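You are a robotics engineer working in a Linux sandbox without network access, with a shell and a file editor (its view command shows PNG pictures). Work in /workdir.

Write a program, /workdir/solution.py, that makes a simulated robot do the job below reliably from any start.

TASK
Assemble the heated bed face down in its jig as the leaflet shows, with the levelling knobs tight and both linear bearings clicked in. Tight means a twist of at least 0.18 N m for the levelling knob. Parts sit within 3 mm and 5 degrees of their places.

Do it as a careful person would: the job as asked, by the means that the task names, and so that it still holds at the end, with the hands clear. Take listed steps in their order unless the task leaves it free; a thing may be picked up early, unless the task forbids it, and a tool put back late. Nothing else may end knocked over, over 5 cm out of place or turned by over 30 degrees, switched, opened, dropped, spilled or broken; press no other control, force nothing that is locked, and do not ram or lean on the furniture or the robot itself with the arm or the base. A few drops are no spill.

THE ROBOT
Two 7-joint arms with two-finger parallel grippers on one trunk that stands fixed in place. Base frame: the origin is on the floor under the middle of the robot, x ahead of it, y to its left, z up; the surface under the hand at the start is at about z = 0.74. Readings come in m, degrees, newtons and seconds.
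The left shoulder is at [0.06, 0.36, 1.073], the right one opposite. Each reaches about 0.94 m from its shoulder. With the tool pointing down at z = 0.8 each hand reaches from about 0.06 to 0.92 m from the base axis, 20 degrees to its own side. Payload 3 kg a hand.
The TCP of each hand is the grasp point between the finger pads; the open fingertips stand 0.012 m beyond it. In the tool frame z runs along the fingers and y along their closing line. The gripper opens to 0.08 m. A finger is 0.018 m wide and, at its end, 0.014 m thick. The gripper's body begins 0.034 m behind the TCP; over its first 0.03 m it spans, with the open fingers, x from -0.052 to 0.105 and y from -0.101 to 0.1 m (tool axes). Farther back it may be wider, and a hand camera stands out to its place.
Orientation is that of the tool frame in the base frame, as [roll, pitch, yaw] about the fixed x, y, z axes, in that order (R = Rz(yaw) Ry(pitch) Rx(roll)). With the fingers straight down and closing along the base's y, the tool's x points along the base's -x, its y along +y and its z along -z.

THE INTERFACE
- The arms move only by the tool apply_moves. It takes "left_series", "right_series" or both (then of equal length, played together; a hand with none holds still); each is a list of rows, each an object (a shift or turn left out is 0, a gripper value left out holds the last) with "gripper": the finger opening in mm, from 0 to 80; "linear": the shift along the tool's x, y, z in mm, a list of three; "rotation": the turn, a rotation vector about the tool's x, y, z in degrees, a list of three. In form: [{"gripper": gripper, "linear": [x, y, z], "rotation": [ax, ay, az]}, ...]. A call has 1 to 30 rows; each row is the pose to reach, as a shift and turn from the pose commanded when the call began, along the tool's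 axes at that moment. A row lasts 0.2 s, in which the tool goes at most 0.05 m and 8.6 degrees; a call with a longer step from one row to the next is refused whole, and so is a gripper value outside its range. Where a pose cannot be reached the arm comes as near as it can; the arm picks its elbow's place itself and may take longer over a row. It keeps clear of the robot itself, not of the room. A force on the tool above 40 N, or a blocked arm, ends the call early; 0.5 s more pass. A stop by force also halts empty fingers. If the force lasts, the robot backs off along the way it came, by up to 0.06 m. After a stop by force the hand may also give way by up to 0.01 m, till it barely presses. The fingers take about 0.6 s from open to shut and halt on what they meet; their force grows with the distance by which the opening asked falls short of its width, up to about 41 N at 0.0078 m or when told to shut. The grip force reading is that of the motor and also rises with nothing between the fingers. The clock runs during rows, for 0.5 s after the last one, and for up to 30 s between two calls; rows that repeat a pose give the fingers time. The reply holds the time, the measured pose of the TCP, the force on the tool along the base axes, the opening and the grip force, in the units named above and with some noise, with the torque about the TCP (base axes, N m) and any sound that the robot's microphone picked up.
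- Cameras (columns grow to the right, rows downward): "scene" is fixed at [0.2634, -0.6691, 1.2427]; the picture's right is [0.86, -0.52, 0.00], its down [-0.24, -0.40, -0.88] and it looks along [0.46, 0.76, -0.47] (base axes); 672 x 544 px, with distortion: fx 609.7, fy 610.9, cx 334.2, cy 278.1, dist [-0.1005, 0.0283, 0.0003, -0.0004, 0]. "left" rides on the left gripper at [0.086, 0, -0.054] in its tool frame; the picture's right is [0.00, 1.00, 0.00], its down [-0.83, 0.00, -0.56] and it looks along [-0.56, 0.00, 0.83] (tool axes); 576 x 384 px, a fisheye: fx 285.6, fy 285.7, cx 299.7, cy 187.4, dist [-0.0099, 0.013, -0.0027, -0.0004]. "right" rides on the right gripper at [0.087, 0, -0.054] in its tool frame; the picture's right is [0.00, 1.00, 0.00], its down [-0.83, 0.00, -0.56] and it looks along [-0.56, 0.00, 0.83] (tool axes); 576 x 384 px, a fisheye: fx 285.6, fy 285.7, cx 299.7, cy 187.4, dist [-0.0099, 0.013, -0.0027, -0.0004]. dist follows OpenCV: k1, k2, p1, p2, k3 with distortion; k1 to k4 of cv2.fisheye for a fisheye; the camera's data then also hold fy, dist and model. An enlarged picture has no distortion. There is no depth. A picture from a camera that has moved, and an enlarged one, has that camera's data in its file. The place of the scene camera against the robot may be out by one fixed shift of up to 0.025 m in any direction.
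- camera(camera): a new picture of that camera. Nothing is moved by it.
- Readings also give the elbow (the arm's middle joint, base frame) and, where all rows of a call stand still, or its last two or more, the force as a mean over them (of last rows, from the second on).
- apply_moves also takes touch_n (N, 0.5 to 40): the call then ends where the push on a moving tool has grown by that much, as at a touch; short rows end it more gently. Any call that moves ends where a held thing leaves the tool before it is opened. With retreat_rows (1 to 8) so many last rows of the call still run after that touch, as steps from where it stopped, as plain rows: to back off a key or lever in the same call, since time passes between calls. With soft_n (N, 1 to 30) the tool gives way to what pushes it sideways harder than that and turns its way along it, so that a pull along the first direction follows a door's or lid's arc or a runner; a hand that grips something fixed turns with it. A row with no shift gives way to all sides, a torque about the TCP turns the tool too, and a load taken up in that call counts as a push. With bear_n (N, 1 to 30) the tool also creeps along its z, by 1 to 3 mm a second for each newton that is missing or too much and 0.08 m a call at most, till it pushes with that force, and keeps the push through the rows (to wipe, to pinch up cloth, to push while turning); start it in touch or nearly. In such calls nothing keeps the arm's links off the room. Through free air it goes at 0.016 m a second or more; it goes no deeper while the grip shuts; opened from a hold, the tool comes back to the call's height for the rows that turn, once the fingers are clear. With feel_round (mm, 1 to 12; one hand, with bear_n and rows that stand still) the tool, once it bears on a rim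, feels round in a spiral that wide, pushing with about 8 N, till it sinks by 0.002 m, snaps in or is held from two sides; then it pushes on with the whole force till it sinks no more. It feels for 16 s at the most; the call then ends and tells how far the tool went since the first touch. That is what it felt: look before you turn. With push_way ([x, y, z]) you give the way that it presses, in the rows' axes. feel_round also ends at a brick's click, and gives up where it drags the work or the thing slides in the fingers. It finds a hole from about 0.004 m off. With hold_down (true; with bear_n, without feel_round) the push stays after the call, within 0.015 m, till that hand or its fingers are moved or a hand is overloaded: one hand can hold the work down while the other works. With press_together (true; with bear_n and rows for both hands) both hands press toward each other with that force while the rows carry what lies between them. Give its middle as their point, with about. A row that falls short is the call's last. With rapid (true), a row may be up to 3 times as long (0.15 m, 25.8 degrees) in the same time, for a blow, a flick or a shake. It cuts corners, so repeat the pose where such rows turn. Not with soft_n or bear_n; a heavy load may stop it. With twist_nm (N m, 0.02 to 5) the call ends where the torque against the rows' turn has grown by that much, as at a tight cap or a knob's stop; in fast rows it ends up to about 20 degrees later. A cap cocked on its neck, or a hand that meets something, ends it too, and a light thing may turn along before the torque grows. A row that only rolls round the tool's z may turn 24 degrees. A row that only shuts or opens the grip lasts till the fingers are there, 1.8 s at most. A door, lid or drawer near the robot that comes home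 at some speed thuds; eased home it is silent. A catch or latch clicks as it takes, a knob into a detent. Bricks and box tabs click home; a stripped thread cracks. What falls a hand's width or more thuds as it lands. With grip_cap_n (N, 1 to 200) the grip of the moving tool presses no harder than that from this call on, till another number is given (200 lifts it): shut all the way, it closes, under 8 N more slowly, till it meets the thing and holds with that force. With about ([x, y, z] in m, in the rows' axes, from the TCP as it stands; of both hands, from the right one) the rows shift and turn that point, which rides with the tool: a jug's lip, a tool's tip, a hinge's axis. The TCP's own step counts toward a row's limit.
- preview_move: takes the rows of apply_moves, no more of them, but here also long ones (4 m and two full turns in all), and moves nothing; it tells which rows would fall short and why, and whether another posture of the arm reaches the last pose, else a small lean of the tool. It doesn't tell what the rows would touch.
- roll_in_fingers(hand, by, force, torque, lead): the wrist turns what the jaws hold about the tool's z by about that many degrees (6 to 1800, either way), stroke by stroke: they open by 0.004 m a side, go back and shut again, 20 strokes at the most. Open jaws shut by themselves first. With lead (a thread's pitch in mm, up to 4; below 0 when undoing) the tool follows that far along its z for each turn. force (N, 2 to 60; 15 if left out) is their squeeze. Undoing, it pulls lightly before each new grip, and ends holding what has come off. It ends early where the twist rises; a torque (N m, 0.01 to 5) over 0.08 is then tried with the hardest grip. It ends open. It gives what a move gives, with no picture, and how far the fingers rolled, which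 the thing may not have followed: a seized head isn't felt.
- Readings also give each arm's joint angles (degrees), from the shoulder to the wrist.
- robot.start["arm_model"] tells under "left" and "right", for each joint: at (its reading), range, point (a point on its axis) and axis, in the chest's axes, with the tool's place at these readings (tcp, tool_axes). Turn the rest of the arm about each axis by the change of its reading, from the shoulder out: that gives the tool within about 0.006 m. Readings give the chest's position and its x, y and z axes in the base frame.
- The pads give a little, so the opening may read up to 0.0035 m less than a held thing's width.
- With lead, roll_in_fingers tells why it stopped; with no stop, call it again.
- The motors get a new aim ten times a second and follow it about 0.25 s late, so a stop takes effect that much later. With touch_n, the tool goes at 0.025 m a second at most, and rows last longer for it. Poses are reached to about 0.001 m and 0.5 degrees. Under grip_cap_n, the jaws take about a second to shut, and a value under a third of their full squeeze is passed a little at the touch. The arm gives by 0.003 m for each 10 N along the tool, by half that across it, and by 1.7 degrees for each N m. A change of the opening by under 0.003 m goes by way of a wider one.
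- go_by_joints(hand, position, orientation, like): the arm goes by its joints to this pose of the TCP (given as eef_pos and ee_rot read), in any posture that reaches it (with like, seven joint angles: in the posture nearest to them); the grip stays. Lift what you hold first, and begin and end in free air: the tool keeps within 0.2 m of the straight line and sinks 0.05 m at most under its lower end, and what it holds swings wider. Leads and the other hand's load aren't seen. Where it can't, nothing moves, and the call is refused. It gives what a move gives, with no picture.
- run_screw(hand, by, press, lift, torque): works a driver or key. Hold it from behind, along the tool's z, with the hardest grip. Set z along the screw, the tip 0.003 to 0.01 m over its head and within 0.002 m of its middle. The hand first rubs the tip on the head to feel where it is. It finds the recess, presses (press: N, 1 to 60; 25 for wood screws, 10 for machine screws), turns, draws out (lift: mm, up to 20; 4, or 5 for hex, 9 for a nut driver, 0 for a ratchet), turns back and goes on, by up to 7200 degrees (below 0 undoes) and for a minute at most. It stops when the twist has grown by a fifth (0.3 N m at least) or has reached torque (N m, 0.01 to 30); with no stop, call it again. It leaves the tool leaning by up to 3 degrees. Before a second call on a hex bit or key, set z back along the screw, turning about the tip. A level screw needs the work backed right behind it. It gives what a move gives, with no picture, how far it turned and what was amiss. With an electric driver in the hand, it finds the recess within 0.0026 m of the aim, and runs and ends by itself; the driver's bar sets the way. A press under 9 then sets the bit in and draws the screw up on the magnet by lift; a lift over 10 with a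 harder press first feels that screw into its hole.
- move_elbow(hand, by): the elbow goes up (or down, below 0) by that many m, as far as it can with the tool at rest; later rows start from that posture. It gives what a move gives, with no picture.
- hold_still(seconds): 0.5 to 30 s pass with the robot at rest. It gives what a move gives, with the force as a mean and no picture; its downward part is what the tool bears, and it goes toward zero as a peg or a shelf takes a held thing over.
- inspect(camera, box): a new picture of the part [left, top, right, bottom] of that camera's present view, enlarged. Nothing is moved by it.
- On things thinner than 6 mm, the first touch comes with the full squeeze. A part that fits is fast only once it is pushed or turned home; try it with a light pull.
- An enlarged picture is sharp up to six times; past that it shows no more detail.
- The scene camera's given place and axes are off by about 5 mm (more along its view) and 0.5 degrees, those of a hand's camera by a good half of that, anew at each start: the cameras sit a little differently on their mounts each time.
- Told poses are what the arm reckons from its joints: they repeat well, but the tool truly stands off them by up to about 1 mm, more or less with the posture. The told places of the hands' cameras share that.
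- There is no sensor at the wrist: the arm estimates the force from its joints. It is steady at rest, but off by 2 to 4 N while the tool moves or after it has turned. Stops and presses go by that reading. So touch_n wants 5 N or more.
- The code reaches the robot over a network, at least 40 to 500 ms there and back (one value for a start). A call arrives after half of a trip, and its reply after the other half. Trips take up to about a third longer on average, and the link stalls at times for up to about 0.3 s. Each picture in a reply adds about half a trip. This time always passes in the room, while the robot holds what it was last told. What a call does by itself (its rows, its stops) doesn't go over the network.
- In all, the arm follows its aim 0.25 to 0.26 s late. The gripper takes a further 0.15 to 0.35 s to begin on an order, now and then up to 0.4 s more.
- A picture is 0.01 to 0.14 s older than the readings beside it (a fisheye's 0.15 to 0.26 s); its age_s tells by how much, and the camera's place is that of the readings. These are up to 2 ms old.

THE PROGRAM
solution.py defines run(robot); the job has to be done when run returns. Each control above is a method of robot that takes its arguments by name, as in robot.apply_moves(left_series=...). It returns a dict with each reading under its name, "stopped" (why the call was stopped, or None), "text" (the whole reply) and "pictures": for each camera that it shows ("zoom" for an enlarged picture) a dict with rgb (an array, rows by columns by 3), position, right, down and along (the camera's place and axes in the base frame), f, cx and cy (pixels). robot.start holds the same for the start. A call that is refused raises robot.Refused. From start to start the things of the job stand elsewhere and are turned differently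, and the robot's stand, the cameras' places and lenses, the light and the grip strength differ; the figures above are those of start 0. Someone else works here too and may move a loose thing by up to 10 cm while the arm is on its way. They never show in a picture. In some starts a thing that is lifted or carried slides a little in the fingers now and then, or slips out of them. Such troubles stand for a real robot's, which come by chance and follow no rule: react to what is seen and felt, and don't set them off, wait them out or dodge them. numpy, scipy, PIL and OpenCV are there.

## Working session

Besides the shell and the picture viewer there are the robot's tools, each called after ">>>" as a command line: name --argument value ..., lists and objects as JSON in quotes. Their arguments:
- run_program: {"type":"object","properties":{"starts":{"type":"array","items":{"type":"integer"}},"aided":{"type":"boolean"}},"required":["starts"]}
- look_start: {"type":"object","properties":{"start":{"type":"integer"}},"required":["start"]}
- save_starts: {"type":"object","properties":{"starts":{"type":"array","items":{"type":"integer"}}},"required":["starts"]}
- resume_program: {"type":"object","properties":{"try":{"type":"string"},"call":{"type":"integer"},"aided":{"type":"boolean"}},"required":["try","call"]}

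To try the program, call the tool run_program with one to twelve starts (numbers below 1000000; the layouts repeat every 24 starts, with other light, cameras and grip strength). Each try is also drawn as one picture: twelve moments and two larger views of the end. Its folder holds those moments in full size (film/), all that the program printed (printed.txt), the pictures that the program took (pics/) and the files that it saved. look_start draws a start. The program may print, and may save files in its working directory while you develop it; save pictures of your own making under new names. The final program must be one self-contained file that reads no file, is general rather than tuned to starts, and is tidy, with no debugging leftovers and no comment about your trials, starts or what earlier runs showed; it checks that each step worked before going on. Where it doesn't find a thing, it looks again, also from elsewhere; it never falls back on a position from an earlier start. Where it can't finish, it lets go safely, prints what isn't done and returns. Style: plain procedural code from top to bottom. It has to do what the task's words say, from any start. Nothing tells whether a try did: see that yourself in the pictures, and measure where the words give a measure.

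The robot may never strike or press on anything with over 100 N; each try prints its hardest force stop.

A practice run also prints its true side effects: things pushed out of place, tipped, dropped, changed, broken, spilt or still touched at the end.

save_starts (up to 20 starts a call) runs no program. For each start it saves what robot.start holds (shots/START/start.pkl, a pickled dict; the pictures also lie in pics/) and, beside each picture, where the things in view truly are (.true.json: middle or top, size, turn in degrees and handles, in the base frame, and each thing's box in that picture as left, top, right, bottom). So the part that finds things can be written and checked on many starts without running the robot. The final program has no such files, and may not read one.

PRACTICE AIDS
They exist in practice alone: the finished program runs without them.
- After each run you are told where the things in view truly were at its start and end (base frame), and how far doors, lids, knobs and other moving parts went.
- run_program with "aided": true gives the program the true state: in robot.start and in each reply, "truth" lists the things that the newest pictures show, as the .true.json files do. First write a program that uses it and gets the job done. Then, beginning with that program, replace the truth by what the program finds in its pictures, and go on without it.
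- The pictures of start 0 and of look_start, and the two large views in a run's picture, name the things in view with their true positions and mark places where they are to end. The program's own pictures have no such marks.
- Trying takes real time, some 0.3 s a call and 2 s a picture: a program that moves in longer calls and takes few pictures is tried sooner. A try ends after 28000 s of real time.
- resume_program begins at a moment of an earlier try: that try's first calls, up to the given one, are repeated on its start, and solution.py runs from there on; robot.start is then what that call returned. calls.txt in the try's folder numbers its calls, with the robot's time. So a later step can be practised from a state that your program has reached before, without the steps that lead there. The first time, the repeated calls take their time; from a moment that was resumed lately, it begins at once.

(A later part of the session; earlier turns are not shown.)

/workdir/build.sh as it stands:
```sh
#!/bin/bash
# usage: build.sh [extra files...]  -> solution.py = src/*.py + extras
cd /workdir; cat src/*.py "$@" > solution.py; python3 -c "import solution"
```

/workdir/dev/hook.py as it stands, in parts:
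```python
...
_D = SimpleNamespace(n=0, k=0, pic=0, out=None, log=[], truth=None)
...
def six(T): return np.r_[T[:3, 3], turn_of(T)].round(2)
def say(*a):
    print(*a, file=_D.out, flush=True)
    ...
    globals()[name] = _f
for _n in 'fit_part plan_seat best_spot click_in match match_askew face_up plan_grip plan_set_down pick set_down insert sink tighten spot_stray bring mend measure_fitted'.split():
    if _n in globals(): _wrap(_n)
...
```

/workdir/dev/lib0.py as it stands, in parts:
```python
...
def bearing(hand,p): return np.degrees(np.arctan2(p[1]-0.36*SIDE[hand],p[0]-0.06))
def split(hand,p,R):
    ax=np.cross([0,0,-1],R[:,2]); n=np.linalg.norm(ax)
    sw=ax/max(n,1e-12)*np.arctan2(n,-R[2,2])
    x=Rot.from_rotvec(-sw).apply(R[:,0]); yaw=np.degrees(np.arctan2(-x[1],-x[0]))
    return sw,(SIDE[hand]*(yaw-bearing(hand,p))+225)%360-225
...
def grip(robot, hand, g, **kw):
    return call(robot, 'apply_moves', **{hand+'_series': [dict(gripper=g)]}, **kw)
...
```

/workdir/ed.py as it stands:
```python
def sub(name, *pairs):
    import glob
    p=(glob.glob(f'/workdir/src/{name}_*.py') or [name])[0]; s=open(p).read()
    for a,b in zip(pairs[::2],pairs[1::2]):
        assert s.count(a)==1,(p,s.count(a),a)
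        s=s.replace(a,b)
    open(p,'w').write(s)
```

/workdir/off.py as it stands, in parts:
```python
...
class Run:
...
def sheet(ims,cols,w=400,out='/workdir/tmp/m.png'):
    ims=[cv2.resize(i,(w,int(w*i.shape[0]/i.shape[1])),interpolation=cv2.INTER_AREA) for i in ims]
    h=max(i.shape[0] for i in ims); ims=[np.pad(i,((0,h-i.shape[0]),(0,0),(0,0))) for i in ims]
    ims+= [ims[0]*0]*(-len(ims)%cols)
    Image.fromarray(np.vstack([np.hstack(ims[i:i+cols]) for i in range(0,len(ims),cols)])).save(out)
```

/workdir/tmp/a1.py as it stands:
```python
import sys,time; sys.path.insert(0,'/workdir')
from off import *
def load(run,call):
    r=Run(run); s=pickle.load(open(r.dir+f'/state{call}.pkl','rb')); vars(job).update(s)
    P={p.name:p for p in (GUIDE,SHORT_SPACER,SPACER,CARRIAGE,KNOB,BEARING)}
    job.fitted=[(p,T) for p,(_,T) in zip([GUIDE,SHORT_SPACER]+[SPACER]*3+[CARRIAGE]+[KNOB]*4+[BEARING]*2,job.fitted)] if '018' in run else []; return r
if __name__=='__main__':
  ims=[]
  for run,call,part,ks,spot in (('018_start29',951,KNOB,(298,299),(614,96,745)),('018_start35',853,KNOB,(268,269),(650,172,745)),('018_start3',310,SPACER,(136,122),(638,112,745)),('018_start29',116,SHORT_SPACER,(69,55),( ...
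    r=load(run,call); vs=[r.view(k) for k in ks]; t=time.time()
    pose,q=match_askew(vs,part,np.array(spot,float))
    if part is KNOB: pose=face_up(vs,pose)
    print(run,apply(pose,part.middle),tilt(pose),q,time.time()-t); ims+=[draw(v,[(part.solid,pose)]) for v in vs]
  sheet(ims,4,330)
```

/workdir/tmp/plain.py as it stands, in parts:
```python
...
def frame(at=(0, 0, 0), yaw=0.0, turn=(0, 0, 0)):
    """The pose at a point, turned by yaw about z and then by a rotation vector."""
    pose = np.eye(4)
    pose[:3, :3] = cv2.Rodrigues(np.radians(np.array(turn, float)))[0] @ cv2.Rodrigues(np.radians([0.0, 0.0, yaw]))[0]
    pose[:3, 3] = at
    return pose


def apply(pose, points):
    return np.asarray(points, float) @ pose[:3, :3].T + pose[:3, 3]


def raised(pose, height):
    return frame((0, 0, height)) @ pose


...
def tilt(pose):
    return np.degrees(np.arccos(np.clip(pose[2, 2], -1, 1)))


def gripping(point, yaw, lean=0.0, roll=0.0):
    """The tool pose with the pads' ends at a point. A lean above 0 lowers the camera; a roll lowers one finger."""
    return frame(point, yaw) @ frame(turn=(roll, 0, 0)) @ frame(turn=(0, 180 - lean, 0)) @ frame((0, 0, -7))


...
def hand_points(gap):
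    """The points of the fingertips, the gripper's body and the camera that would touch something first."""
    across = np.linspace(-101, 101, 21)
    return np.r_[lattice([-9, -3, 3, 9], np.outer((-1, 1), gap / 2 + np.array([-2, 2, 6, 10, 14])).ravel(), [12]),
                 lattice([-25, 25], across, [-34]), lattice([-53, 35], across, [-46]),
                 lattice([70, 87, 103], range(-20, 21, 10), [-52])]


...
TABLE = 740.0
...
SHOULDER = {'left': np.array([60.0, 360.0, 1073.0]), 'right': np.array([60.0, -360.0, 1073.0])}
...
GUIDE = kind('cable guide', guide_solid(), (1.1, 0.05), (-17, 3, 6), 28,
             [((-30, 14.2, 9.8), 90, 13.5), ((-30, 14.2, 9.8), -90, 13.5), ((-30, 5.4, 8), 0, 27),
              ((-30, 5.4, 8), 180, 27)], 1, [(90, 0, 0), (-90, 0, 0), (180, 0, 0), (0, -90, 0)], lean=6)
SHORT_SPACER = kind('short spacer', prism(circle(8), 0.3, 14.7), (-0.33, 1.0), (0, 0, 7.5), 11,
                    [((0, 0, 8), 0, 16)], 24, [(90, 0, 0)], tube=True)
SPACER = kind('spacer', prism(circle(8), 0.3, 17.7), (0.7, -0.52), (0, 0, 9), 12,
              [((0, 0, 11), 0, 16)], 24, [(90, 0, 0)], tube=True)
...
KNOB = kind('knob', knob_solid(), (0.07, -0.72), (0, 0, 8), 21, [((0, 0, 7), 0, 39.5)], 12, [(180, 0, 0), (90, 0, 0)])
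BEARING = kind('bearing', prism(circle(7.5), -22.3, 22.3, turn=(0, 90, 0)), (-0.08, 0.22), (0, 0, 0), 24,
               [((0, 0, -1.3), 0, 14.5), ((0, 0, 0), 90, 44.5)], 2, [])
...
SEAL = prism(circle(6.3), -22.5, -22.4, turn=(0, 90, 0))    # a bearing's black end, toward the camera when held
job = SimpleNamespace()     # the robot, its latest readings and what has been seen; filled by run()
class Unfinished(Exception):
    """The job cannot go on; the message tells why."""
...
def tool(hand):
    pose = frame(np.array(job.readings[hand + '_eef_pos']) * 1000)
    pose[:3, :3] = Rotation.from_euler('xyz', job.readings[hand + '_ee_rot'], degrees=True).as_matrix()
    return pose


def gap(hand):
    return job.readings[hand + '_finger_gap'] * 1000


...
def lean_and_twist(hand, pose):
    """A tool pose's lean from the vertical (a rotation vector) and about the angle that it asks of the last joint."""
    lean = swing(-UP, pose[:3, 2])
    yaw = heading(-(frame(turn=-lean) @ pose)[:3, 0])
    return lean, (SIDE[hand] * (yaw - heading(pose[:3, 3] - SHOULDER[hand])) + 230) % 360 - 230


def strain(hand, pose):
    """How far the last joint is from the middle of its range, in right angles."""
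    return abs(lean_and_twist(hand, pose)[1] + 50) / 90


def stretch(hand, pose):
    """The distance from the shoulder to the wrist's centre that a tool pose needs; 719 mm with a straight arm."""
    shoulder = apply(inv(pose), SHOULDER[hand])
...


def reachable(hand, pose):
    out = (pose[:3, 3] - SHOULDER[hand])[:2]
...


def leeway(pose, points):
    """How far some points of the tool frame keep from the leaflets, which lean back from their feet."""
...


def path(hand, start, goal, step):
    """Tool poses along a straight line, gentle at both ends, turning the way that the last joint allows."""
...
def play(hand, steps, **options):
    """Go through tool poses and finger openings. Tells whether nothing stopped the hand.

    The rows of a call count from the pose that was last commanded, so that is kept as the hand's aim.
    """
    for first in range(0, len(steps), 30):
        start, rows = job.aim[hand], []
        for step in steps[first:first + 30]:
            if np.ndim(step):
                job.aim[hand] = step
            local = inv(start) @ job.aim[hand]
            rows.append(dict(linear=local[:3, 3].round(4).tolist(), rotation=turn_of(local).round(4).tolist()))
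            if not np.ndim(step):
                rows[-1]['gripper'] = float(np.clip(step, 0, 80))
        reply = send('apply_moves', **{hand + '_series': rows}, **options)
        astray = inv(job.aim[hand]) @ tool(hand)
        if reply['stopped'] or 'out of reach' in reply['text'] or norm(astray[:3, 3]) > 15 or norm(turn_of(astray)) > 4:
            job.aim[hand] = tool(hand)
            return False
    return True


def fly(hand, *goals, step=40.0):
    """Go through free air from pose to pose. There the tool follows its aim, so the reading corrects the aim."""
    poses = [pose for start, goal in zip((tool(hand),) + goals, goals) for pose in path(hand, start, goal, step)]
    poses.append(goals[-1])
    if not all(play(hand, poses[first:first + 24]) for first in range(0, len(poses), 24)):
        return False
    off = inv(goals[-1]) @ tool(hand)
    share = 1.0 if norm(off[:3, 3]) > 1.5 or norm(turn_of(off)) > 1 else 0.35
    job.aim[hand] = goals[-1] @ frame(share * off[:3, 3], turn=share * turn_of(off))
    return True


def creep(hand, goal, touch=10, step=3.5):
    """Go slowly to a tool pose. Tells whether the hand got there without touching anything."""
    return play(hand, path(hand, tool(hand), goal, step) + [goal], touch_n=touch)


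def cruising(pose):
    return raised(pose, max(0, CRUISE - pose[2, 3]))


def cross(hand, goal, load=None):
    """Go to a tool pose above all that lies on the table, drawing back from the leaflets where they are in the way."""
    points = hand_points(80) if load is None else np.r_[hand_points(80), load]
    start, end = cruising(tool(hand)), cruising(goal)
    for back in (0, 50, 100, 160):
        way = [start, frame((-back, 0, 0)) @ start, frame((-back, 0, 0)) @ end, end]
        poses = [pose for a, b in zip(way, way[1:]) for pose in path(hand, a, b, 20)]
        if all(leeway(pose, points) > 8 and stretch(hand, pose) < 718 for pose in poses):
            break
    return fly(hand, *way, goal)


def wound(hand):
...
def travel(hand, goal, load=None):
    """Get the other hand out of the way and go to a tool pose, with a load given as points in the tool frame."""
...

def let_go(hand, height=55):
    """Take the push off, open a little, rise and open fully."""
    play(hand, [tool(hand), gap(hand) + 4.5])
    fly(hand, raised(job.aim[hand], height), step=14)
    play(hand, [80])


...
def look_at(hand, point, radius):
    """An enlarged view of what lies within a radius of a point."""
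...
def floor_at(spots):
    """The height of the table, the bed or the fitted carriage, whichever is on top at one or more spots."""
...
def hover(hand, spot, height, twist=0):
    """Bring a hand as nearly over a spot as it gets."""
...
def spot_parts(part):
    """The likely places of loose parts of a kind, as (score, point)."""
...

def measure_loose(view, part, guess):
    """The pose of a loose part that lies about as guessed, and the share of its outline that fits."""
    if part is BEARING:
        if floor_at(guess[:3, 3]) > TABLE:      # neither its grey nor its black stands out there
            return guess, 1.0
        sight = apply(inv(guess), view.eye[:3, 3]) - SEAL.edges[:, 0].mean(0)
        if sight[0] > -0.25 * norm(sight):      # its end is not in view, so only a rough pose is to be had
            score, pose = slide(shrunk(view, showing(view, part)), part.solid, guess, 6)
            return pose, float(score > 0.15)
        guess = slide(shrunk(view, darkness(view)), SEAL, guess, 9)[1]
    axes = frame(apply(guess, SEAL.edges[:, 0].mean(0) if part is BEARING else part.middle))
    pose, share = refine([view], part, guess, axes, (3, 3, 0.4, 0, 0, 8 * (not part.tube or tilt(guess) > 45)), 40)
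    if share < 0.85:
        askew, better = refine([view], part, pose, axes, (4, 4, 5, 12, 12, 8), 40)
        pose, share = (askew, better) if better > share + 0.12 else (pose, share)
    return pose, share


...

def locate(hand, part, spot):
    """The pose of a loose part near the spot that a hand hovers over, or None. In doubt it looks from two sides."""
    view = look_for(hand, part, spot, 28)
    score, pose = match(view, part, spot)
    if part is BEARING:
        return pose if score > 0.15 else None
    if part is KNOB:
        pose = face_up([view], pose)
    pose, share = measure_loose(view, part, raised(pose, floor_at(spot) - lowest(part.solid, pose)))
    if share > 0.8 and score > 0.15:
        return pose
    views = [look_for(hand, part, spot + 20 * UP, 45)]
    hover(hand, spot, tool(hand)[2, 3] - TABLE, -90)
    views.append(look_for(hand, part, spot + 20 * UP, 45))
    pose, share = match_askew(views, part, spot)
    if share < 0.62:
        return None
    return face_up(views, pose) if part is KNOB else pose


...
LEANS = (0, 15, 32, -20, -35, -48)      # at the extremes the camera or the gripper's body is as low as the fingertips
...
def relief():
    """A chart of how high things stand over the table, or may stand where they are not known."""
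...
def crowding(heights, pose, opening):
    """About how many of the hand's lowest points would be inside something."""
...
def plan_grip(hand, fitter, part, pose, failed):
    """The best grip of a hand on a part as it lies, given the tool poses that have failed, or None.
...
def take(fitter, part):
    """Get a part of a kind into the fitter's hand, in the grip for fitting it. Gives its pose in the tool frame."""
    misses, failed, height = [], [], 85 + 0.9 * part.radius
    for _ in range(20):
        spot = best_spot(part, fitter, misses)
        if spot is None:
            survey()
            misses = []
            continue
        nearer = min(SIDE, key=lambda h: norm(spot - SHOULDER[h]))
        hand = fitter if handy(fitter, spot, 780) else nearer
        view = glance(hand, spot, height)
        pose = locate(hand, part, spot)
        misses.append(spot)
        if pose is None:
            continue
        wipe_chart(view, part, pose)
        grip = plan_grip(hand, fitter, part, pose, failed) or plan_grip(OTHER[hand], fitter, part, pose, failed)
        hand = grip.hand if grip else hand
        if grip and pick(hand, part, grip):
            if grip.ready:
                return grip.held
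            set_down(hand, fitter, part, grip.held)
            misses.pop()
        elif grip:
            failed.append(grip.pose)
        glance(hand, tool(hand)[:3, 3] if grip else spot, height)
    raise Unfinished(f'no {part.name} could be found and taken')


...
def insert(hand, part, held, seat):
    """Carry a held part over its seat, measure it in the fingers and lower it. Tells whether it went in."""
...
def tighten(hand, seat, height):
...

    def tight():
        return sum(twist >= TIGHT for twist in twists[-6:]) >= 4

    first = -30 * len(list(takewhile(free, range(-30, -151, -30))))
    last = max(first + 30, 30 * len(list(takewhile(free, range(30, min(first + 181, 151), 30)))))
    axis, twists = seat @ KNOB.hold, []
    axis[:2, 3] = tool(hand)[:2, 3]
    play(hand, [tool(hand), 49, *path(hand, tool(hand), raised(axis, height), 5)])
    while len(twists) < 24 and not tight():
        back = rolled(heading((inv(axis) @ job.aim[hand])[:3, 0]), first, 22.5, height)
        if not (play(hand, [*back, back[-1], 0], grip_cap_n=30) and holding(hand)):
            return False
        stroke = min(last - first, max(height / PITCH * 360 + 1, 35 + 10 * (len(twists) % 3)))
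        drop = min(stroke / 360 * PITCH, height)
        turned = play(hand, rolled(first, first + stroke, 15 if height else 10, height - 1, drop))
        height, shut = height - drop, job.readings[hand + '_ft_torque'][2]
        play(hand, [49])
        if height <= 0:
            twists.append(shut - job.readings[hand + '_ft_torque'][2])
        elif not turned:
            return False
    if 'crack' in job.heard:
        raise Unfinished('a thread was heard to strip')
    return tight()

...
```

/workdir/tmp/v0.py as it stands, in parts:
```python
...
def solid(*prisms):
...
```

```bash
cd /workdir && grep -n "let_go(" src/*.py && python3 - <<'E'
from ed import sub
sub('b', '''def let_go(hand, height=55):
    """Take the push off, open a little, rise and open fully."""
    play(hand, [tool(hand), gap(hand) + 4.5])
    fly(hand, raised(job.aim[hand], height), step=14)''', '''def let_go(hand, opening=0):
    """Take the push off, open a little or to a given opening, rise and open fully."""
    play(hand, [tool(hand), max(opening, gap(hand) + 4.5)])
    fly(hand, raised(job.aim[hand], 55), step=14)''')
sub('f', '''            return True
    let_go(hand)
    return False
''', '''            return True
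    let_go(hand, grip.opening)
    return False


def plan_drag(hand, part, pose):
    """The two tool poses between which a shut fingertip on top of a part draws it nearer, or None."""
    points = apply(pose, part.solid.edges[:, 0])
    top = points[points[:, 2] > points[:, 2].max() - 0.3]
    way = (top[norm(top - SHOULDER[hand], axis=1).argmin()] - top.mean(0)) * (1, 1, 0)
    heights, points, options = relief(), hand_points(0), []
    for yaw, lean, roll in product(range(0, 360, 10), range(min(LEANS), max(LEANS) + 1, 8), range(-30, 31, 6)):
        start = gripping((0, 0, 0), yaw, lean, roll)
        tips = apply(start, points[points[:, 2] > 0])
        start = frame(top.mean(0) + 0.6 * way - tips[tips[:, 2] < tips[:, 2].min() + 0.3].mean(0)) @ start
        ends = start, frame(60 * way / norm(way)) @ start
        if strain(hand, start) < 1 and all(reachable(hand, end) for end in ends):
            margin = min(717 - stretch(hand, start), *[leeway(end, points) for end in ends],
                         apply(start, points[points[:, 2] < 0])[:, 2].min() - TABLE, 15)
            if margin > 3:
                options.append((sum(crowding(heights, end, 0) for end in ends) + strain(hand, start) - margin, ends))
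    return min(options, key=itemgetter(0))[1] if options else None


def drag(hand, part, pose):
    """Draw a part that no grip reaches a little way over the table. Tells whether the hand went through with it."""
    ends = plan_drag(hand, part, pose) if floor_at(pose[:3, 3]) == TABLE else None
    if ends is None or not travel(hand, cruising(ends[0])):
        return False
    start, end = (raised(end, -3) for end in ends)
    play(hand, [0])
    done = fly(hand, raised(start, 22)) and creep(hand, start, 14) and creep(hand, end, 14)
    play(hand, [raised(job.aim[hand], 6)])
    let_go(hand)
    return done
''', '''        elif grip:
            failed.append(grip.pose)
''', '''        elif grip:
            failed.append(grip.pose)
        else:
            drag(nearer, part, pose)
''')
sub('e', '''def measure_loose(view, part, guess):''', '''def end_in_view(view, pose):
    """Whether a view faces the black end of a bearing."""
    sight = apply(inv(pose), view.eye[:3, 3]) - SEAL.edges[:, 0].mean(0)
    return sight[0] < -0.25 * norm(sight)


def measure_loose(view, part, guess):''', '''        sight = apply(inv(guess), view.eye[:3, 3]) - SEAL.edges[:, 0].mean(0)
        if sight[0] > -0.25 * norm(sight):      # its end is not in view, so only a rough pose is to be had
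''', '''        if not end_in_view(view, guess):        # only a rough pose is to be had
''', '''def locate(hand, part, spot):''', '''def confirm_bearing(hand, guess):
    """The pose of a bearing that lies on the table about as guessed, or None if no black end shows there."""
    for lying in sorted((guess @ twin for twin in BEARING.twins), key=lambda pose: -pose[0, 0]):
        hover(hand, apply(lying, (-100 * abs(lying[1, 0]), 0, 0)), 110)
        view = look_at(hand, lying[:3, 3], 40)
        pose, share = measure_loose(view, BEARING, lying)
        if end_in_view(view, lying) and share > 0.8:
            return pose
    return None


def locate(hand, part, spot):''', '''        return pose if score > 0.15 else None
    if part is KNOB:''', '''        return confirm_bearing(hand, pose) if score > 0.2 and floor_at(pose[:3, 3]) == TABLE else None
    if part is KNOB:''')
sub('g', "first, 22.5, height)", "first, 15, height)", "play(hand, [tool(hand), 49, *path", "play(hand, [tool(hand), 56, *path", "play(hand, [49])", "play(hand, [56])")
sub('dev/hook.py', "plan_grip plan_set_down", "plan_grip plan_drag drag confirm_bearing plan_set_down")
E
cat > tmp/b3.py <<'E'
import sys; sys.path.insert(0,'/workdir/tmp')
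from a1 import *
for run,call,part,pose in (('020_start12',513,KNOB,frame((924.8,-243.5,740),14)),('020_start20',480,KNOB,frame((916,-176.5,740),7)),('020_start18',860,BEARING,frame((898.8,-114.8,747.5),10))):
    r=load(run,call); 
    for k in range(3):
        t=time.time(); g=plan_grip('right','left',part,pose,[])
        if g: print('  grip',six(g.pose),tilt(g.pose),g.opening); break
        e=plan_drag('right',part,pose); print(run,None if e is None else (e[0][:3,3],e[1][:3,3],lean_and_twist('right',e[0]),stretch('right',e[0]),leeway(e[0],hand_points(0)),leeway(cruising(e[0]),hand_points(80))),time.time()-t)
        if e is None: break
        pose=e[1]@inv(e[0])@pose
E
python3 tmp/b3.py
```

```text
src/b_motion.py:147:def let_go(hand, height=55):
src/f_take.py:74:    let_go(hand)
src/f_take.py:111:            let_go(hand)
src/f_take.py:120:    let_go(hand)
src/g_fit.py:140:    let_go(hand)
src/g_fit.py:156:    let_go(hand)
020_start12 (array([ 906.16, -235.72,  769.33]), array([ 847.5 , -248.34,  769.33]), (array([ 24.71, -21.11,   0.  ]), np.float64(-29.92261370869511)), np.float64(710.9420696792332), np.float64(11.67638546386081), np.float64(35.146329717276444)) 1.098869800567627
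  grip [ 864.84 -257.37  754.92  -62.15  153.82    8.18] 165.0 49.5
020_start20 (array([ 897.23, -168.05,  769.33]), array([ 837.95, -177.3 ,  769.33]), (array([ 24.71, -21.11,   0.  ]), np.float64(-25.365357480706308)), np.float64(710.4788253327223), np.float64(7.553651138909913), np.float64(-1.8365697664062282)) 1.1325414180755615
  grip [ 855.27 -186.84  754.92  -52.56  157.08    6.92] 165.0 49.5
020_start18 (array([ 892.62, -114.65,  773.93]), array([ 834.34, -128.9 ,  773.93]), (array([ 24.68, -22.55,   0.  ]), np.float64(-78.75461579516815)), np.float64(712.8898019178017), np.float64(133.363277462347), np.float64(154.30372650578943)) 0.9053099155426025
020_start18 (array([ 829.32, -127.22,  768.89]), array([ 771.04, -141.48,  768.89]), (array([15.04, -5.47,  0.  ]), np.float64(-53.16544284920673)), np.float64(694.0184737255342), np.float64(49.35140429161197), np.float64(73.06240782629163)) 1.0548384189605713
  grip [ 780.45 -143.63  754.92  -14.38  164.42    1.89] 165.0 24.5
```

```bash
cd /workdir && python3 - <<'E'
from ed import sub
sub('f', '''    if ends is None or not travel(hand, cruising(ends[0])):
        return False
    start, end = (raised(end, -3) for end in ends)
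    play(hand, [0])
    done = fly(hand, raised(start, 22)) and creep(hand, start, 14) and creep(hand, end, 14)
    play(hand, [raised(job.aim[hand], 6)])
    let_go(hand)
    return done
''', '''    if ends is None:
        return
    start, end = (raised(end, -3) for end in ends)
    play(hand, [0])
    if travel(hand, raised(start, 22)) and creep(hand, start, 14):
        play(hand, path(hand, start, end, 3.5) + [end, raised(end, 8)], touch_n=14)
    let_go(hand)
''', '''Draw a part that no grip reaches a little way over the table. Tells whether the hand went through with it.''', '''Draw a part that no grip reaches a little way over the table.''')
E
cat > dev/far.py <<'E'

# only fetch the farthest part and set it down
_bs = best_spot
def best_spot(part, fitter, misses):
    c = [(norm(s - SHOULDER['right']) * (s[1] < 0), s) for q, s in spot_parts(part) if q > .25 and sum(norm(s - m) < 20 for m in misses) < 3]
    say('  cands', [(round(q, 2), s) for q, s in spot_parts(part)])
    return max(c, key=itemgetter(0))[1] if c else _bs(part, fitter, misses)
_pg = plan_grip
def plan_grip(hand, fitter, part, pose, failed):
    return None if pose[0, 3] > 890 else _pg(hand, fitter, part, pose, failed)
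_drag = drag
def _tr(part): return [(t['centre'], t['yaw'], t['tilt']) for t in job.readings.get('truth', []) if part.name.split()[-1] in t['name'] and t['centre'][0] > .75]
def drag(hand, part, pose):
    say('  BEFORE', _tr(part)); _drag(hand, part, pose); say('  AFTER', _tr(part))
    _D.drags = getattr(_D, 'drags', 0) + 1
    if _D.drags > 3: raise Unfinished('dev')
_sd = set_down
def set_down(*a):
    _sd(*a); raise Unfinished('dev done')
def align_camera(hand): pass
def fit_part(part, place):
    far = max(((s[0] * (s[1] < 0) * (q > .25), i) for i, p in enumerate(_P) for q, s in spot_parts(p)))[1]
    _D.s0 = job.surveys
    take('left', _P[far]); raise Unfinished('dev done')
_P = [GUIDE, SHORT_SPACER, SPACER, KNOB, BEARING]
E
./build.sh dev/hook.py dev/far.py
```

```text
(no output)
```

>>> run_program --starts '[12,18,20,4,5]' --aided true

```text
start 12: the program ran to its end; ended at 97 s after 61 calls; force stops 0; side effects: none; picture: runs/021_start12/film.png
truly, at the start (base frame, m): cable guide middle [0.767, -0.076, 0.747], turned 126.0 degrees; short silicone spacer middle [0.473, 0.007, 0.747], turned 79.0 degrees; silicone spacer middle [0.789, 0.043, 0.749], turned -109.0 degrees; silicone spacer middle [0.689, -0.063, 0.749], turned -128.0 degrees; silicone spacer middle [0.55, -0.225, 0.749], turned 50.0 degrees; bed carriage middle [0.443, 0.241, 0.749], turned -1.0 degrees; linear bearing middle [0.641, -0.066, 0.747], turned -121.0 degrees; linear bearing middle [0.519, -0.277, 0.747], turned 56.0 degrees; levelling knob middle [0.518, -0.056, 0.747], turned -51.0 degrees; levelling knob middle [0.644, -0.185, 0.747], turned 76.0 degrees; levelling knob middle [0.924, -0.245, 0.747], turned 73.0 degrees; levelling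 knob middle [0.902, 0.311, 0.747], turned -123.0 degrees; pinned planet carrier middle [0.58, -0.395, 0.755], turned -70.0 degrees; heated bed middle [0.655, 0.09, 0.758], turned -90.0 degrees; bare stepper motor middle [0.57, -0.505, 0.771], turned -86.0 degrees; ring gear housing middle [0.707, -0.468, 0.751], turned -78.0 degrees
truly, at the end (base frame, m): cable guide middle [0.767, -0.076, 0.747], turned 126.0 degrees; short silicone spacer middle [0.473, 0.007, 0.747], turned 79.0 degrees; silicone spacer middle [0.789, 0.043, 0.749], turned -109.0 degrees; silicone spacer middle [0.689, -0.063, 0.749], turned -128.0 degrees; silicone spacer middle [0.55, -0.225, 0.749], turned 50.0 degrees; bed carriage middle [0.443, 0.241, 0.749], turned -1.0 degrees; linear bearing middle [0.641, -0.066, 0.747], turned -121.0 degrees; linear bearing middle [0.519, -0.277, 0.747], turned 56.0 degrees; levelling knob middle [0.518, -0.056, 0.747], turned -51.0 degrees; levelling knob middle [0.48, -0.16, 0.747], turned 75.0 degrees; levelling knob middle [0.923, -0.245, 0.747], turned 73.0 degrees; levelling knob middle [0.902, 0.311, 0.747], turned -123.0 degrees; bare stepper motor middle [0.57, -0.505, 0.771], turned -86.0 degrees; pinned planet carrier middle [0.58, -0.395, 0.755], turned -70.0 degrees; ring gear housing middle [0.707, -0.468, 0.751], turned -78.0 degrees; bearing bridge middle [0.728, -0.806, 0.758], turned -98.0 degrees
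Stopped: dev done. Not done: cable guide, short spacer, spacer, spacer, spacer, carriage, knob, knob, knob, knob, bearing, bearing

start 18: the program ran to its end; ended at 109 s after 59 calls; force stops 0; side effects: none; picture: runs/021_start18/film.png
truly, at the start (base frame, m): cable guide middle [0.46, -0.067, 0.747], turned 82.0 degrees; short silicone spacer middle [0.666, -0.18, 0.747], turned 112.0 degrees; silicone spacer middle [0.441, -0.191, 0.749], turned 116.0 degrees; silicone spacer middle [0.646, -0.042, 0.749], turned -96.0 degrees; silicone spacer middle [0.654, -0.24, 0.749], turned -104.0 degrees; bed carriage middle [0.451, 0.368, 0.749], turned 135.0 degrees; linear bearing middle [0.899, -0.115, 0.747], turned 10.0 degrees; linear bearing middle [0.593, -0.085, 0.747], turned -9.0 degrees; levelling knob middle [0.49, 0.047, 0.747], turned 32.0 degrees; levelling knob middle [0.564, -0.155, 0.747], turned 3.0 degrees; levelling knob middle [0.818, -0.171, 0.747], turned 144.0 degrees; levelling knob middle [0.631, 0.282, 0.747], turned 135.0 degrees; heated bed middle [0.655, 0.14, 0.758], turned -90.0 degrees; pinned planet carrier middle [0.58, -0.345, 0.755], turned -70.0 degrees; bare stepper motor middle [0.57, -0.455, 0.771], turned -86.0 degrees; leaflet middle [0.884, 0.144, 0.873], turned -94.0 degrees
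truly, at the end (base frame, m): cable guide middle [0.46, -0.067, 0.747], turned 82.0 degrees; short silicone spacer middle [0.666, -0.18, 0.747], turned 112.0 degrees; silicone spacer middle [0.441, -0.191, 0.749], turned 116.0 degrees; silicone spacer middle [0.646, -0.042, 0.749], turned -96.0 degrees; silicone spacer middle [0.654, -0.24, 0.749], turned -104.0 degrees; bed carriage middle [0.451, 0.368, 0.749], turned 135.0 degrees; linear bearing middle [0.889, -0.11, 0.747], turned 7.0 degrees; linear bearing middle [0.592, -0.087, 0.747], turned -8.0 degrees; levelling knob middle [0.49, 0.047, 0.747], turned 32.0 degrees; levelling knob middle [0.564, -0.155, 0.747], turned 3.0 degrees; levelling knob middle [0.818, -0.171, 0.747], turned 144.0 degrees; levelling knob middle [0.631, 0.282, 0.747], turned 135.0 degrees; bare stepper motor middle [0.57, -0.455, 0.771], turned -86.0 degrees; pinned planet carrier middle [0.58, -0.345, 0.755], turned -70.0 degrees; ring gear housing middle [0.707, -0.418, 0.751], turned -78.0 degrees; bearing bridge middle [0.728, -0.756, 0.758], turned -98.0 degrees
Stopped: dev done. Not done: cable guide, short spacer, spacer, spacer, spacer, carriage, knob, knob, knob, knob, bearing, bearing

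start 20: the program ran to its end; ended at 113 s after 56 calls; force stops 0; side effects: none; picture: runs/021_start20/film.png
truly, at the start (base frame, m): cable guide middle [0.636, -0.015, 0.747], turned -80.0 degrees; short silicone spacer middle [0.777, 0.143, 0.747], turned 173.0 degrees; silicone spacer middle [0.584, -0.107, 0.749], turned -111.0 degrees; silicone spacer middle [0.43, 0.038, 0.749], turned -60.0 degrees; silicone spacer middle [0.746, -0.079, 0.749], turned -35.0 degrees; bed carriage middle [0.533, 0.379, 0.749], turned -36.0 degrees; linear bearing middle [0.515, -0.066, 0.747], turned -88.0 degrees; linear bearing middle [0.59, -0.191, 0.747], turned -92.0 degrees; levelling knob middle [0.916, -0.178, 0.747], turned 127.0 degrees; levelling knob middle [0.574, -0.023, 0.747], turned 67.0 degrees; levelling knob middle [0.437, -0.163, 0.747], turned 159.0 degrees; levelling knob middle [0.704, 0.294, 0.747], turned 0.0 degrees; heated bed middle [0.655, 0.14, 0.758], turned -90.0 degrees; pinned planet carrier middle [0.58, -0.345, 0.755], turned -70.0 degrees; bare stepper motor middle [0.57, -0.455, 0.771], turned -86.0 degrees; ring gear housing middle [0.707, -0.419, 0.751], turned -78.0 degrees
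truly, at the end (base frame, m): cable guide middle [0.636, -0.015, 0.747], turned -80.0 degrees; short silicone spacer middle [0.777, 0.143, 0.747], turned 173.0 degrees; silicone spacer middle [0.584, -0.107, 0.749], turned -111.0 degrees; silicone spacer middle [0.43, 0.038, 0.749], turned -60.0 degrees; silicone spacer middle [0.746, -0.079, 0.749], turned -35.0 degrees; bed carriage middle [0.533, 0.379, 0.749], turned -36.0 degrees; linear bearing middle [0.515, -0.066, 0.747], turned -88.0 degrees; linear bearing middle [0.59, -0.191, 0.747], turned -92.0 degrees; levelling knob middle [0.916, -0.178, 0.747], turned 127.0 degrees; levelling knob middle [0.575, -0.023, 0.747], turned 67.0 degrees; levelling knob middle [0.437, -0.163, 0.747], turned 159.0 degrees; levelling knob middle [0.704, 0.294, 0.747], turned 0.0 degrees; bare stepper motor middle [0.57, -0.455, 0.771], turned -86.0 degrees; pinned planet carrier middle [0.58, -0.345, 0.755], turned -70.0 degrees; ring gear housing middle [0.707, -0.419, 0.751], turned -78.0 degrees; bearing bridge middle [0.727, -0.757, 0.758], turned -98.0 degrees
Stopped: dev done. Not done: cable guide, short spacer, spacer, spacer, spacer, carriage, knob, knob, knob, knob, bearing, bearing

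start 4: the program ran to its end; ended at 102 s after 62 calls; force stops 0; side effects: none; picture: runs/021_start4/film.png
truly, at the start (base frame, m): cable guide middle [0.915, -0.229, 0.747], turned 136.0 degrees; short silicone spacer middle [0.825, 0.053, 0.747], turned 20.0 degrees; silicone spacer middle [0.736, -0.158, 0.749], turned -169.0 degrees; silicone spacer middle [0.514, 0.05, 0.749], turned 44.0 degrees; silicone spacer middle [0.767, -0.344, 0.749], turned -99.0 degrees; bed carriage middle [0.575, 0.341, 0.749], turned 10.0 degrees; linear bearing middle [0.623, -0.058, 0.747], turned -157.0 degrees; linear bearing middle [0.517, -0.106, 0.747], turned 58.0 degrees; levelling knob middle [0.548, -0.252, 0.747], turned -164.0 degrees; levelling knob middle [0.641, -0.147, 0.747], turned -106.0 degrees; levelling knob middle [0.726, -0.079, 0.747], turned -86.0 degrees; levelling knob middle [0.776, 0.285, 0.747], turned -19.0 degrees; heated bed middle [0.705, 0.09, 0.758], turned -90.0 degrees; pinned planet carrier middle [0.63, -0.395, 0.755], turned -70.0 degrees; bare stepper motor middle [0.62, -0.505, 0.771], turned -86.0 degrees; ring gear housing middle [0.757, -0.468, 0.751], turned -78.0 degrees
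truly, at the end (base frame, m): cable guide middle [0.407, -0.167, 0.747], turned 165.0 degrees; short silicone spacer middle [0.825, 0.053, 0.747], turned 20.0 degrees; silicone spacer middle [0.736, -0.158, 0.749], turned -169.0 degrees; silicone spacer middle [0.514, 0.05, 0.749], turned 44.0 degrees; silicone spacer middle [0.767, -0.344, 0.749], turned -99.0 degrees; bed carriage middle [0.575, 0.341, 0.749], turned 10.0 degrees; linear bearing middle [0.623, -0.058, 0.747], turned -157.0 degrees; linear bearing middle [0.517, -0.106, 0.747], turned 58.0 degrees; levelling knob middle [0.548, -0.252, 0.747], turned -164.0 degrees; levelling knob middle [0.641, -0.147, 0.747], turned -106.0 degrees; levelling knob middle [0.726, -0.079, 0.747], turned -86.0 degrees; levelling knob middle [0.776, 0.285, 0.747], turned -19.0 degrees; bare stepper motor middle [0.62, -0.505, 0.771], turned -86.0 degrees; pinned planet carrier middle [0.63, -0.395, 0.755], turned -70.0 degrees; ring gear housing middle [0.757, -0.468, 0.751], turned -78.0 degrees; bearing bridge middle [0.778, -0.806, 0.758], turned -98.0 degrees
Stopped: dev done. Not done: cable guide, short spacer, spacer, spacer, spacer, carriage, knob, knob, knob, knob, bearing, bearing

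start 5: the program ran to its end; ended at 115 s after 55 calls; force stops 0; side effects: none; picture: runs/021_start5/film.png
truly, at the start (base frame, m): cable guide middle [0.563, -0.024, 0.747], turned -24.0 degrees; short silicone spacer middle [0.663, -0.037, 0.747], turned 9.0 degrees; silicone spacer middle [0.908, -0.115, 0.749], turned 48.0 degrees; silicone spacer middle [0.594, 0.036, 0.749], turned -110.0 degrees; silicone spacer middle [0.444, 0.091, 0.749], turned 114.0 degrees; bed carriage middle [0.511, 0.421, 0.749], turned -94.0 degrees; linear bearing middle [0.484, 0.066, 0.747], turned 78.0 degrees; linear bearing middle [0.687, -0.165, 0.747], turned -1.0 degrees; levelling knob middle [0.771, 0.017, 0.747], turned -64.0 degrees; levelling knob middle [0.528, -0.134, 0.747], turned 175.0 degrees; levelling knob middle [0.468, -0.018, 0.747], turned -11.0 degrees; levelling knob middle [0.76, 0.342, 0.747], turned -19.0 degrees; pinned planet carrier middle [0.58, -0.295, 0.755], turned -70.0 degrees; bare stepper motor middle [0.57, -0.405, 0.771], turned -86.0 degrees; ring gear housing middle [0.707, -0.368, 0.751], turned -78.0 degrees; heated bed middle [0.655, 0.19, 0.758], turned -90.0 degrees
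truly, at the end (base frame, m): cable guide middle [0.563, -0.024, 0.747], turned -24.0 degrees; short silicone spacer middle [0.663, -0.037, 0.747], turned 9.0 degrees; silicone spacer middle [0.891, -0.12, 0.748], turned 106.0 degrees; silicone spacer middle [0.594, 0.036, 0.749], turned -110.0 degrees; silicone spacer middle [0.444, 0.091, 0.749], turned 114.0 degrees; bed carriage middle [0.511, 0.421, 0.749], turned -94.0 degrees; linear bearing middle [0.484, 0.066, 0.747], turned 78.0 degrees; linear bearing middle [0.687, -0.165, 0.747], turned -1.0 degrees; levelling knob middle [0.771, 0.017, 0.747], turned -64.0 degrees; levelling knob middle [0.528, -0.134, 0.747], turned 175.0 degrees; levelling knob middle [0.468, -0.018, 0.747], turned -11.0 degrees; levelling knob middle [0.76, 0.342, 0.747], turned -19.0 degrees; bare stepper motor middle [0.57, -0.405, 0.771], turned -86.0 degrees; pinned planet carrier middle [0.58, -0.295, 0.755], turned -70.0 degrees; bearing bridge middle [0.728, -0.706, 0.758], turned -98.0 degrees; ring gear housing middle [0.707, -0.368, 0.751], turned -78.0 degrees
Stopped: dev done. Not done: cable guide, short spacer, spacer, spacer, spacer, carriage, knob, knob, knob, knob, bearing, bearing
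```

```bash
cd /workdir; for s in 20 18 4 5; do echo == $s; grep -E "BEFORE|AFTER|drag|confirm" runs/021_start$s/trace.txt | grep -v "let_go\|> drag" | cut -c1-200 | head -16; done
```

```text
== 20
  BEFORE [([0.916, -0.178, 0.747], 127.0, 0)]
  > plan_drag(right, knob, [ 915.7 -176.6  739.9]y7t0) -> ([ 912.1 -181.6  771.4]y-109t144, [ 852.7 -190.5  771.4]y-109t144)
#27 45 r drag<drag<take [ 831.4 -197.8  843.9] F=[1 0 1] Tz=-0.02 g=0.0/32 q=3,1 
#29 51 r creep<drag<drag [ 912.  -181.8  771.1] F=[-1  0  4] Tz=0.0 g=0.0/32 q=24,-63 
#30 56 r drag<drag<take [ 853.1 -191.   776.4] F=[ 1  2 -1] Tz=-0.12 g=0.0/32 q=24,-60 
  AFTER [([0.916, -0.178, 0.747], 127.0, 0)]
== 18
  > confirm_bearing(right, [ 898.8 -114.8  747.5]y10t0) -> [ 898.7 -115.2  747.4]y10t0
  BEFORE [([0.899, -0.115, 0.747], 10.0, 0)]
  > plan_drag(right, bearing, [ 898.7 -115.2  747.4]y10t0) -> ([ 893.  -116.2  773.9]y-90t147, [ 834.6 -130.1  773.9]y-90t147)
#29 43 r drag<drag<take [ 809.9 -138.6  850.3] F=[ 3 -2  2] Tz=0.05 g=0.0/29 q=7,2 
#31 49 r creep<drag<drag [ 893.3 -116.1  773.8] F=[-1  0  3] Tz=0.02 g=0.0/29 q=26,-73 
#32 54 r drag<drag<take [ 835.4 -129.9  779.6] F=[ 2  0 -1] Tz=-0.08 g=0.0/30 q=24,-68 
  AFTER [([0.889, -0.11, 0.747], 7.0, 56)]
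  > confirm_bearing(left, [593.6 -86.4 747.5]y170t0) -> [592.6 -84.4 747.6]y-9t0
== 4
  BEFORE [([0.915, -0.229, 0.747], 136.0, 0)]
  > plan_drag(right, cable guide, [ 909.5 -215.2  739.8]y136t0) -> ([ 922.  -234.7  772.3]y159t144, [ 866.  -256.1  772.3]y159t144)
#27 40 r drag<drag<take [ 832.1 -246.5  850.5] F=[-2  1  3] Tz=0.14 g=0.0/24 q=7,3 
#29 45 r creep<drag<drag [ 922.1 -234.7  771.4] F=[-1  0  3] Tz=0.12 g=0.0/24 q=8,18 
#30 50 r drag<drag<take [ 865.  -256.6  776.3] F=[-1 -1 -2] Tz=-0.02 g=0.0/24 q=10,16 
  AFTER [([0.86, -0.25, 0.747], 138.0, 0)]
== 5
  BEFORE [([0.908, -0.115, 0.749], 48.0, 0)]
  > plan_drag(right, spacer, [ 908.4 -113.9  739.7]y20t0) -> ([ 909.8 -118.6  776.7]y-116t141, [ 852.2 -135.4  776.7]y-116t141)
#27 48 r drag<drag<take [ 809.2 -143.4  836.1] F=[-1 -1 -1] Tz=0.07 g=0.0/19 q=5,2 
#29 54 r creep<drag<drag [ 910.  -118.6  775.8] F=[0 0 3] Tz=-0.08 g=0.0/19 q=10,-34 
#30 59 r drag<drag<take [ 852.3 -135.7  781.2] F=[ 0  1 -1] Tz=-0.05 g=0.0/19 q=4,-27 
  AFTER [([0.891, -0.12, 0.748], 106.0, 90)]
```

```bash
cd /workdir && cat > tmp/b4.py <<'E'
import sys; sys.path.insert(0,'/workdir/tmp')
from a1 import *
hand='right'
for run,call,part,pose in (('020_start12',513,KNOB,frame((924.8,-243.5,740),14)),('020_start20',480,KNOB,frame((916,-176.5,740),7)),('020_start18',860,BEARING,frame((898.8,-114.8,747.5),10))):
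    r=load(run,call); print(run)
    if part is KNOB:
      for short,roll,shift in product((0,6),(0,-5),(0,14,-14)):
        best=[]
        for yaw,lean in product(range(0,360,5),LEANS):
            c=apply(pose,(0,0,7)); c=c-short*np.sign(lean)*frame(yaw=yaw)[:3,0]
            g=gripping(c,yaw,lean,roll); pts=hand_points(49.5+2*abs(shift)); lift=max(0,741-apply(g,pts)[:,2].min()); g=raised(g,lift)@frame((0,shift,0))
            st,lw=stretch(hand,g),leeway(g,pts)
            if strain(hand,g)<1.4: best.append((round(min(717-st,lw-3)),yaw,lean,round(lift,1),round(st),round(lw)))
        print('  pinch',short,roll,shift,sorted(best)[::-1][:3])
    top=apply(pose,part.solid.edges[:,0])[:,2].max()
    for loc in ([(2,0,0)] if part is KNOB else [(0,10.5,0),(-13,10.5,0),(-17,10.5,0)]):
      c=apply(pose,loc); c[2]=top-2
      best=[]; pts=hand_points(0)
      for yaw,lean,roll in product(range(0,360,10),range(-56,49,8),range(-30,31,6)):
        g=gripping(c,yaw,lean,roll); P=apply(g,pts); tip=P[:40]; low=tip[tip[:,2]<tip[:,2].min()+.5].mean(0)
        g=frame(c-low)@g; P=apply(g,pts)
        st,lw,cl=stretch(hand,g),leeway(g,pts),P[40:,2].min()-TABLE
        if strain(hand,g)<1: best.append((round(min(717-st,lw,cl)),yaw,lean,roll,round(st),round(lw),round(cl)))
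      print('  hook',loc,sorted(best)[::-1][:5])
r=Run('021_start20'); 
ims=[np.array(Image.open(f)) for f in sorted(glob.glob(r.dir+'/fit*refine*.jpg'))][:4]
ims+=[np.array(Image.open(f).convert('RGB')) for f in sorted(glob.glob('/workdir/runs/021_start18/film/*'))[5:6]+sorted(glob.glob('/workdir/runs/021_start20/film/*'))[5:6]]
sheet(ims[:1]+ims[-3:],2,600)
E
python3 tmp/b4.py
```

```text
020_start12
  pinch 0 0 0 [(-8, 45, 32, np.float64(3.0), 725, 2), (-11, 40, 32, np.float64(3.0), 721, -8), (-13, 50, 32, np.float64(3.0), 730, 11)]
  pinch 0 0 14 [(-2, 45, 32, np.float64(3.0), 717, 1), (-3, 50, 32, np.float64(3.0), 720, 13), (-8, 55, 32, np.float64(3.0), 725, 23)]
  pinch 0 0 -14 [(-12, 40, 32, np.float64(3.0), 729, -7), (-17, 45, 32, np.float64(3.0), 734, 1), (-19, 35, 32, np.float64(3.0), 725, -16)]
  pinch 0 -5 0 [(-3, 45, 32, np.float64(6.4), 718, 0), (-5, 50, 32, np.float64(6.4), 722, 10), (-9, 55, 32, np.float64(6.4), 726, 20)]
  pinch 0 -5 14 [(5, 50, 32, np.float64(7.6), 712, 9), (2, 55, 32, np.float64(7.6), 715, 22), (-2, 45, 32, np.float64(7.6), 709, 1)]
  pinch 0 -5 -14 [(-9, 45, 32, np.float64(7.6), 726, 0), (-11, 40, 32, np.float64(7.6), 722, -8), (-14, 50, 32, np.float64(7.6), 731, 10)]
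  pinch 6 0 0 [(-2, 40, 32, np.float64(3.0), 717, 1), (-4, 45, 32, np.float64(3.0), 721, 9), (-9, 50, 32, np.float64(3.0), 726, 22)]
  pinch 6 0 14 [(5, 45, 32, np.float64(3.0), 712, 11), (1, 50, 32, np.float64(3.0), 716, 20), (-3, 40, 32, np.float64(3.0), 709, 0)]
  pinch 6 0 -14 [(-7, 40, 32, np.float64(3.0), 724, 0), (-11, 35, 32, np.float64(3.0), 720, -8), (-13, 45, 32, np.float64(3.0), 730, 10)]
  pinch 6 -5 0 [(4, 45, 32, np.float64(6.4), 713, 9), (-1, 50, 32, np.float64(6.4), 718, 18), (-5, 55, 32, np.float64(6.4), 722, 30)]
  pinch 6 -5 14 [(9, 50, 32, np.float64(7.6), 708, 20), (5, 55, 32, np.float64(7.6), 712, 33), (5, 45, 32, np.float64(7.6), 705, 8)]
  pinch 6 -5 -14 [(-3, 40, 32, np.float64(7.6), 717, 0), (-5, 45, 32, np.float64(7.6), 722, 9), (-10, 50, 32, np.float64(7.6), 727, 20)]
  hook (2, 0, 0) [(4, 60, 32, -24, 713, 14, 4), (0, 80, 16, -30, 717, 34, 2), (0, 40, 40, 0, 714, 6, 0), (-1, 50, 40, -12, 717, 18, -1), (-1, 40, 40, 6, 714, 10, -1)]
020_start20
  pinch 0 0 0 [(-7, 45, 32, np.float64(3.0), 724, -2), (-12, 50, 32, np.float64(3.0), 729, 5), (-14, 40, 32, np.float64(3.0), 721, -11)]
  pinch 0 0 14 [(-3, 50, 32, np.float64(3.0), 720, 6), (-7, 55, 32, np.float64(3.0), 724, 15), (-7, 45, 32, np.float64(3.0), 717, -4)]
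  pinch 0 0 -14 [(-13, 40, 32, np.float64(3.0), 728, -10), (-15, 45, 32, np.float64(3.0), 732, -4), (-19, 35, 32, np.float64(3.0), 724, -16)]
  pinch 0 -5 0 [(-4, 50, 32, np.float64(6.4), 721, 6), (-8, 55, 32, np.float64(6.4), 725, 14), (-8, 45, 32, np.float64(6.4), 718, -5)]
  pinch 0 -5 14 [(2, 55, 32, np.float64(7.6), 715, 15), (1, 50, 32, np.float64(7.6), 712, 4), (-2, 60, 32, np.float64(7.6), 719, 29)]
  pinch 0 -5 -14 [(-8, 45, 32, np.float64(7.6), 725, -2), (-12, 50, 32, np.float64(7.6), 729, 5), (-15, 40, 32, np.float64(7.6), 722, -12)]
  pinch 6 0 0 [(-3, 45, 32, np.float64(3.0), 720, 5), (-6, 40, 32, np.float64(3.0), 716, -3), (-7, 50, 32, np.float64(3.0), 724, 15)]
  pinch 6 0 14 [(2, 50, 32, np.float64(3.0), 715, 18), (2, 45, 32, np.float64(3.0), 712, 5), (-2, 55, 32, np.float64(3.0), 719, 26)]
  pinch 6 0 -14 [(-6, 40, 32, np.float64(3.0), 723, -3), (-11, 45, 32, np.float64(3.0), 728, 6), (-14, 35, 32, np.float64(3.0), 719, -11)]
  pinch 6 -5 0 [(2, 45, 32, np.float64(6.4), 713, 5), (0, 50, 32, np.float64(6.4), 717, 13), (-4, 55, 32, np.float64(6.4), 721, 24)]
  pinch 6 -5 14 [(9, 50, 32, np.float64(7.6), 708, 14), (6, 55, 32, np.float64(7.6), 711, 26), (2, 60, 32, np.float64(7.6), 715, 40)]
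  pinch 6 -5 -14 [(-3, 45, 32, np.float64(7.6), 720, 4), (-6, 40, 32, np.float64(7.6), 717, -3), (-8, 50, 32, np.float64(7.6), 725, 15)]
  hook (2, 0, 0) [(3, 60, 32, -24, 714, 7, 4), (0, 40, 40, 0, 714, 2, 0), (-1, 50, 40, -12, 716, 13, -1), (-1, 40, 40, 12, 718, 11, -1), (-1, 40, 40, 6, 713, 8, -1)]
020_start18
  hook (0, 10.5, 0) [(-2, 80, 40, -24, 719, 120, 0), (-4, 90, 32, -30, 717, 130, -4), (-5, 80, 32, -24, 719, -5, 6), (-6, 70, 40, -18, 718, -6, 0), (-7, 80, 32, -30, 711, -7, -4)]
  hook (-13, 10.5, 0) [(6, 80, 32, -24, 707, 19, 6), (2, 90, 32, -24, 715, 129, 6), (1, 70, 40, -12, 714, 15, 1), (0, 80, 40, -18, 716, 121, 0), (0, 80, 40, -24, 706, 133, 0)]
  hook (-17, 10.5, 0) [(6, 90, 32, -24, 711, 133, 6), (6, 80, 32, -24, 703, 25, 6), (4, 80, 32, -18, 713, 30, 15), (1, 70, 40, -12, 710, 21, 1), (1, 60, 40, 6, 709, 4, 1)]
```

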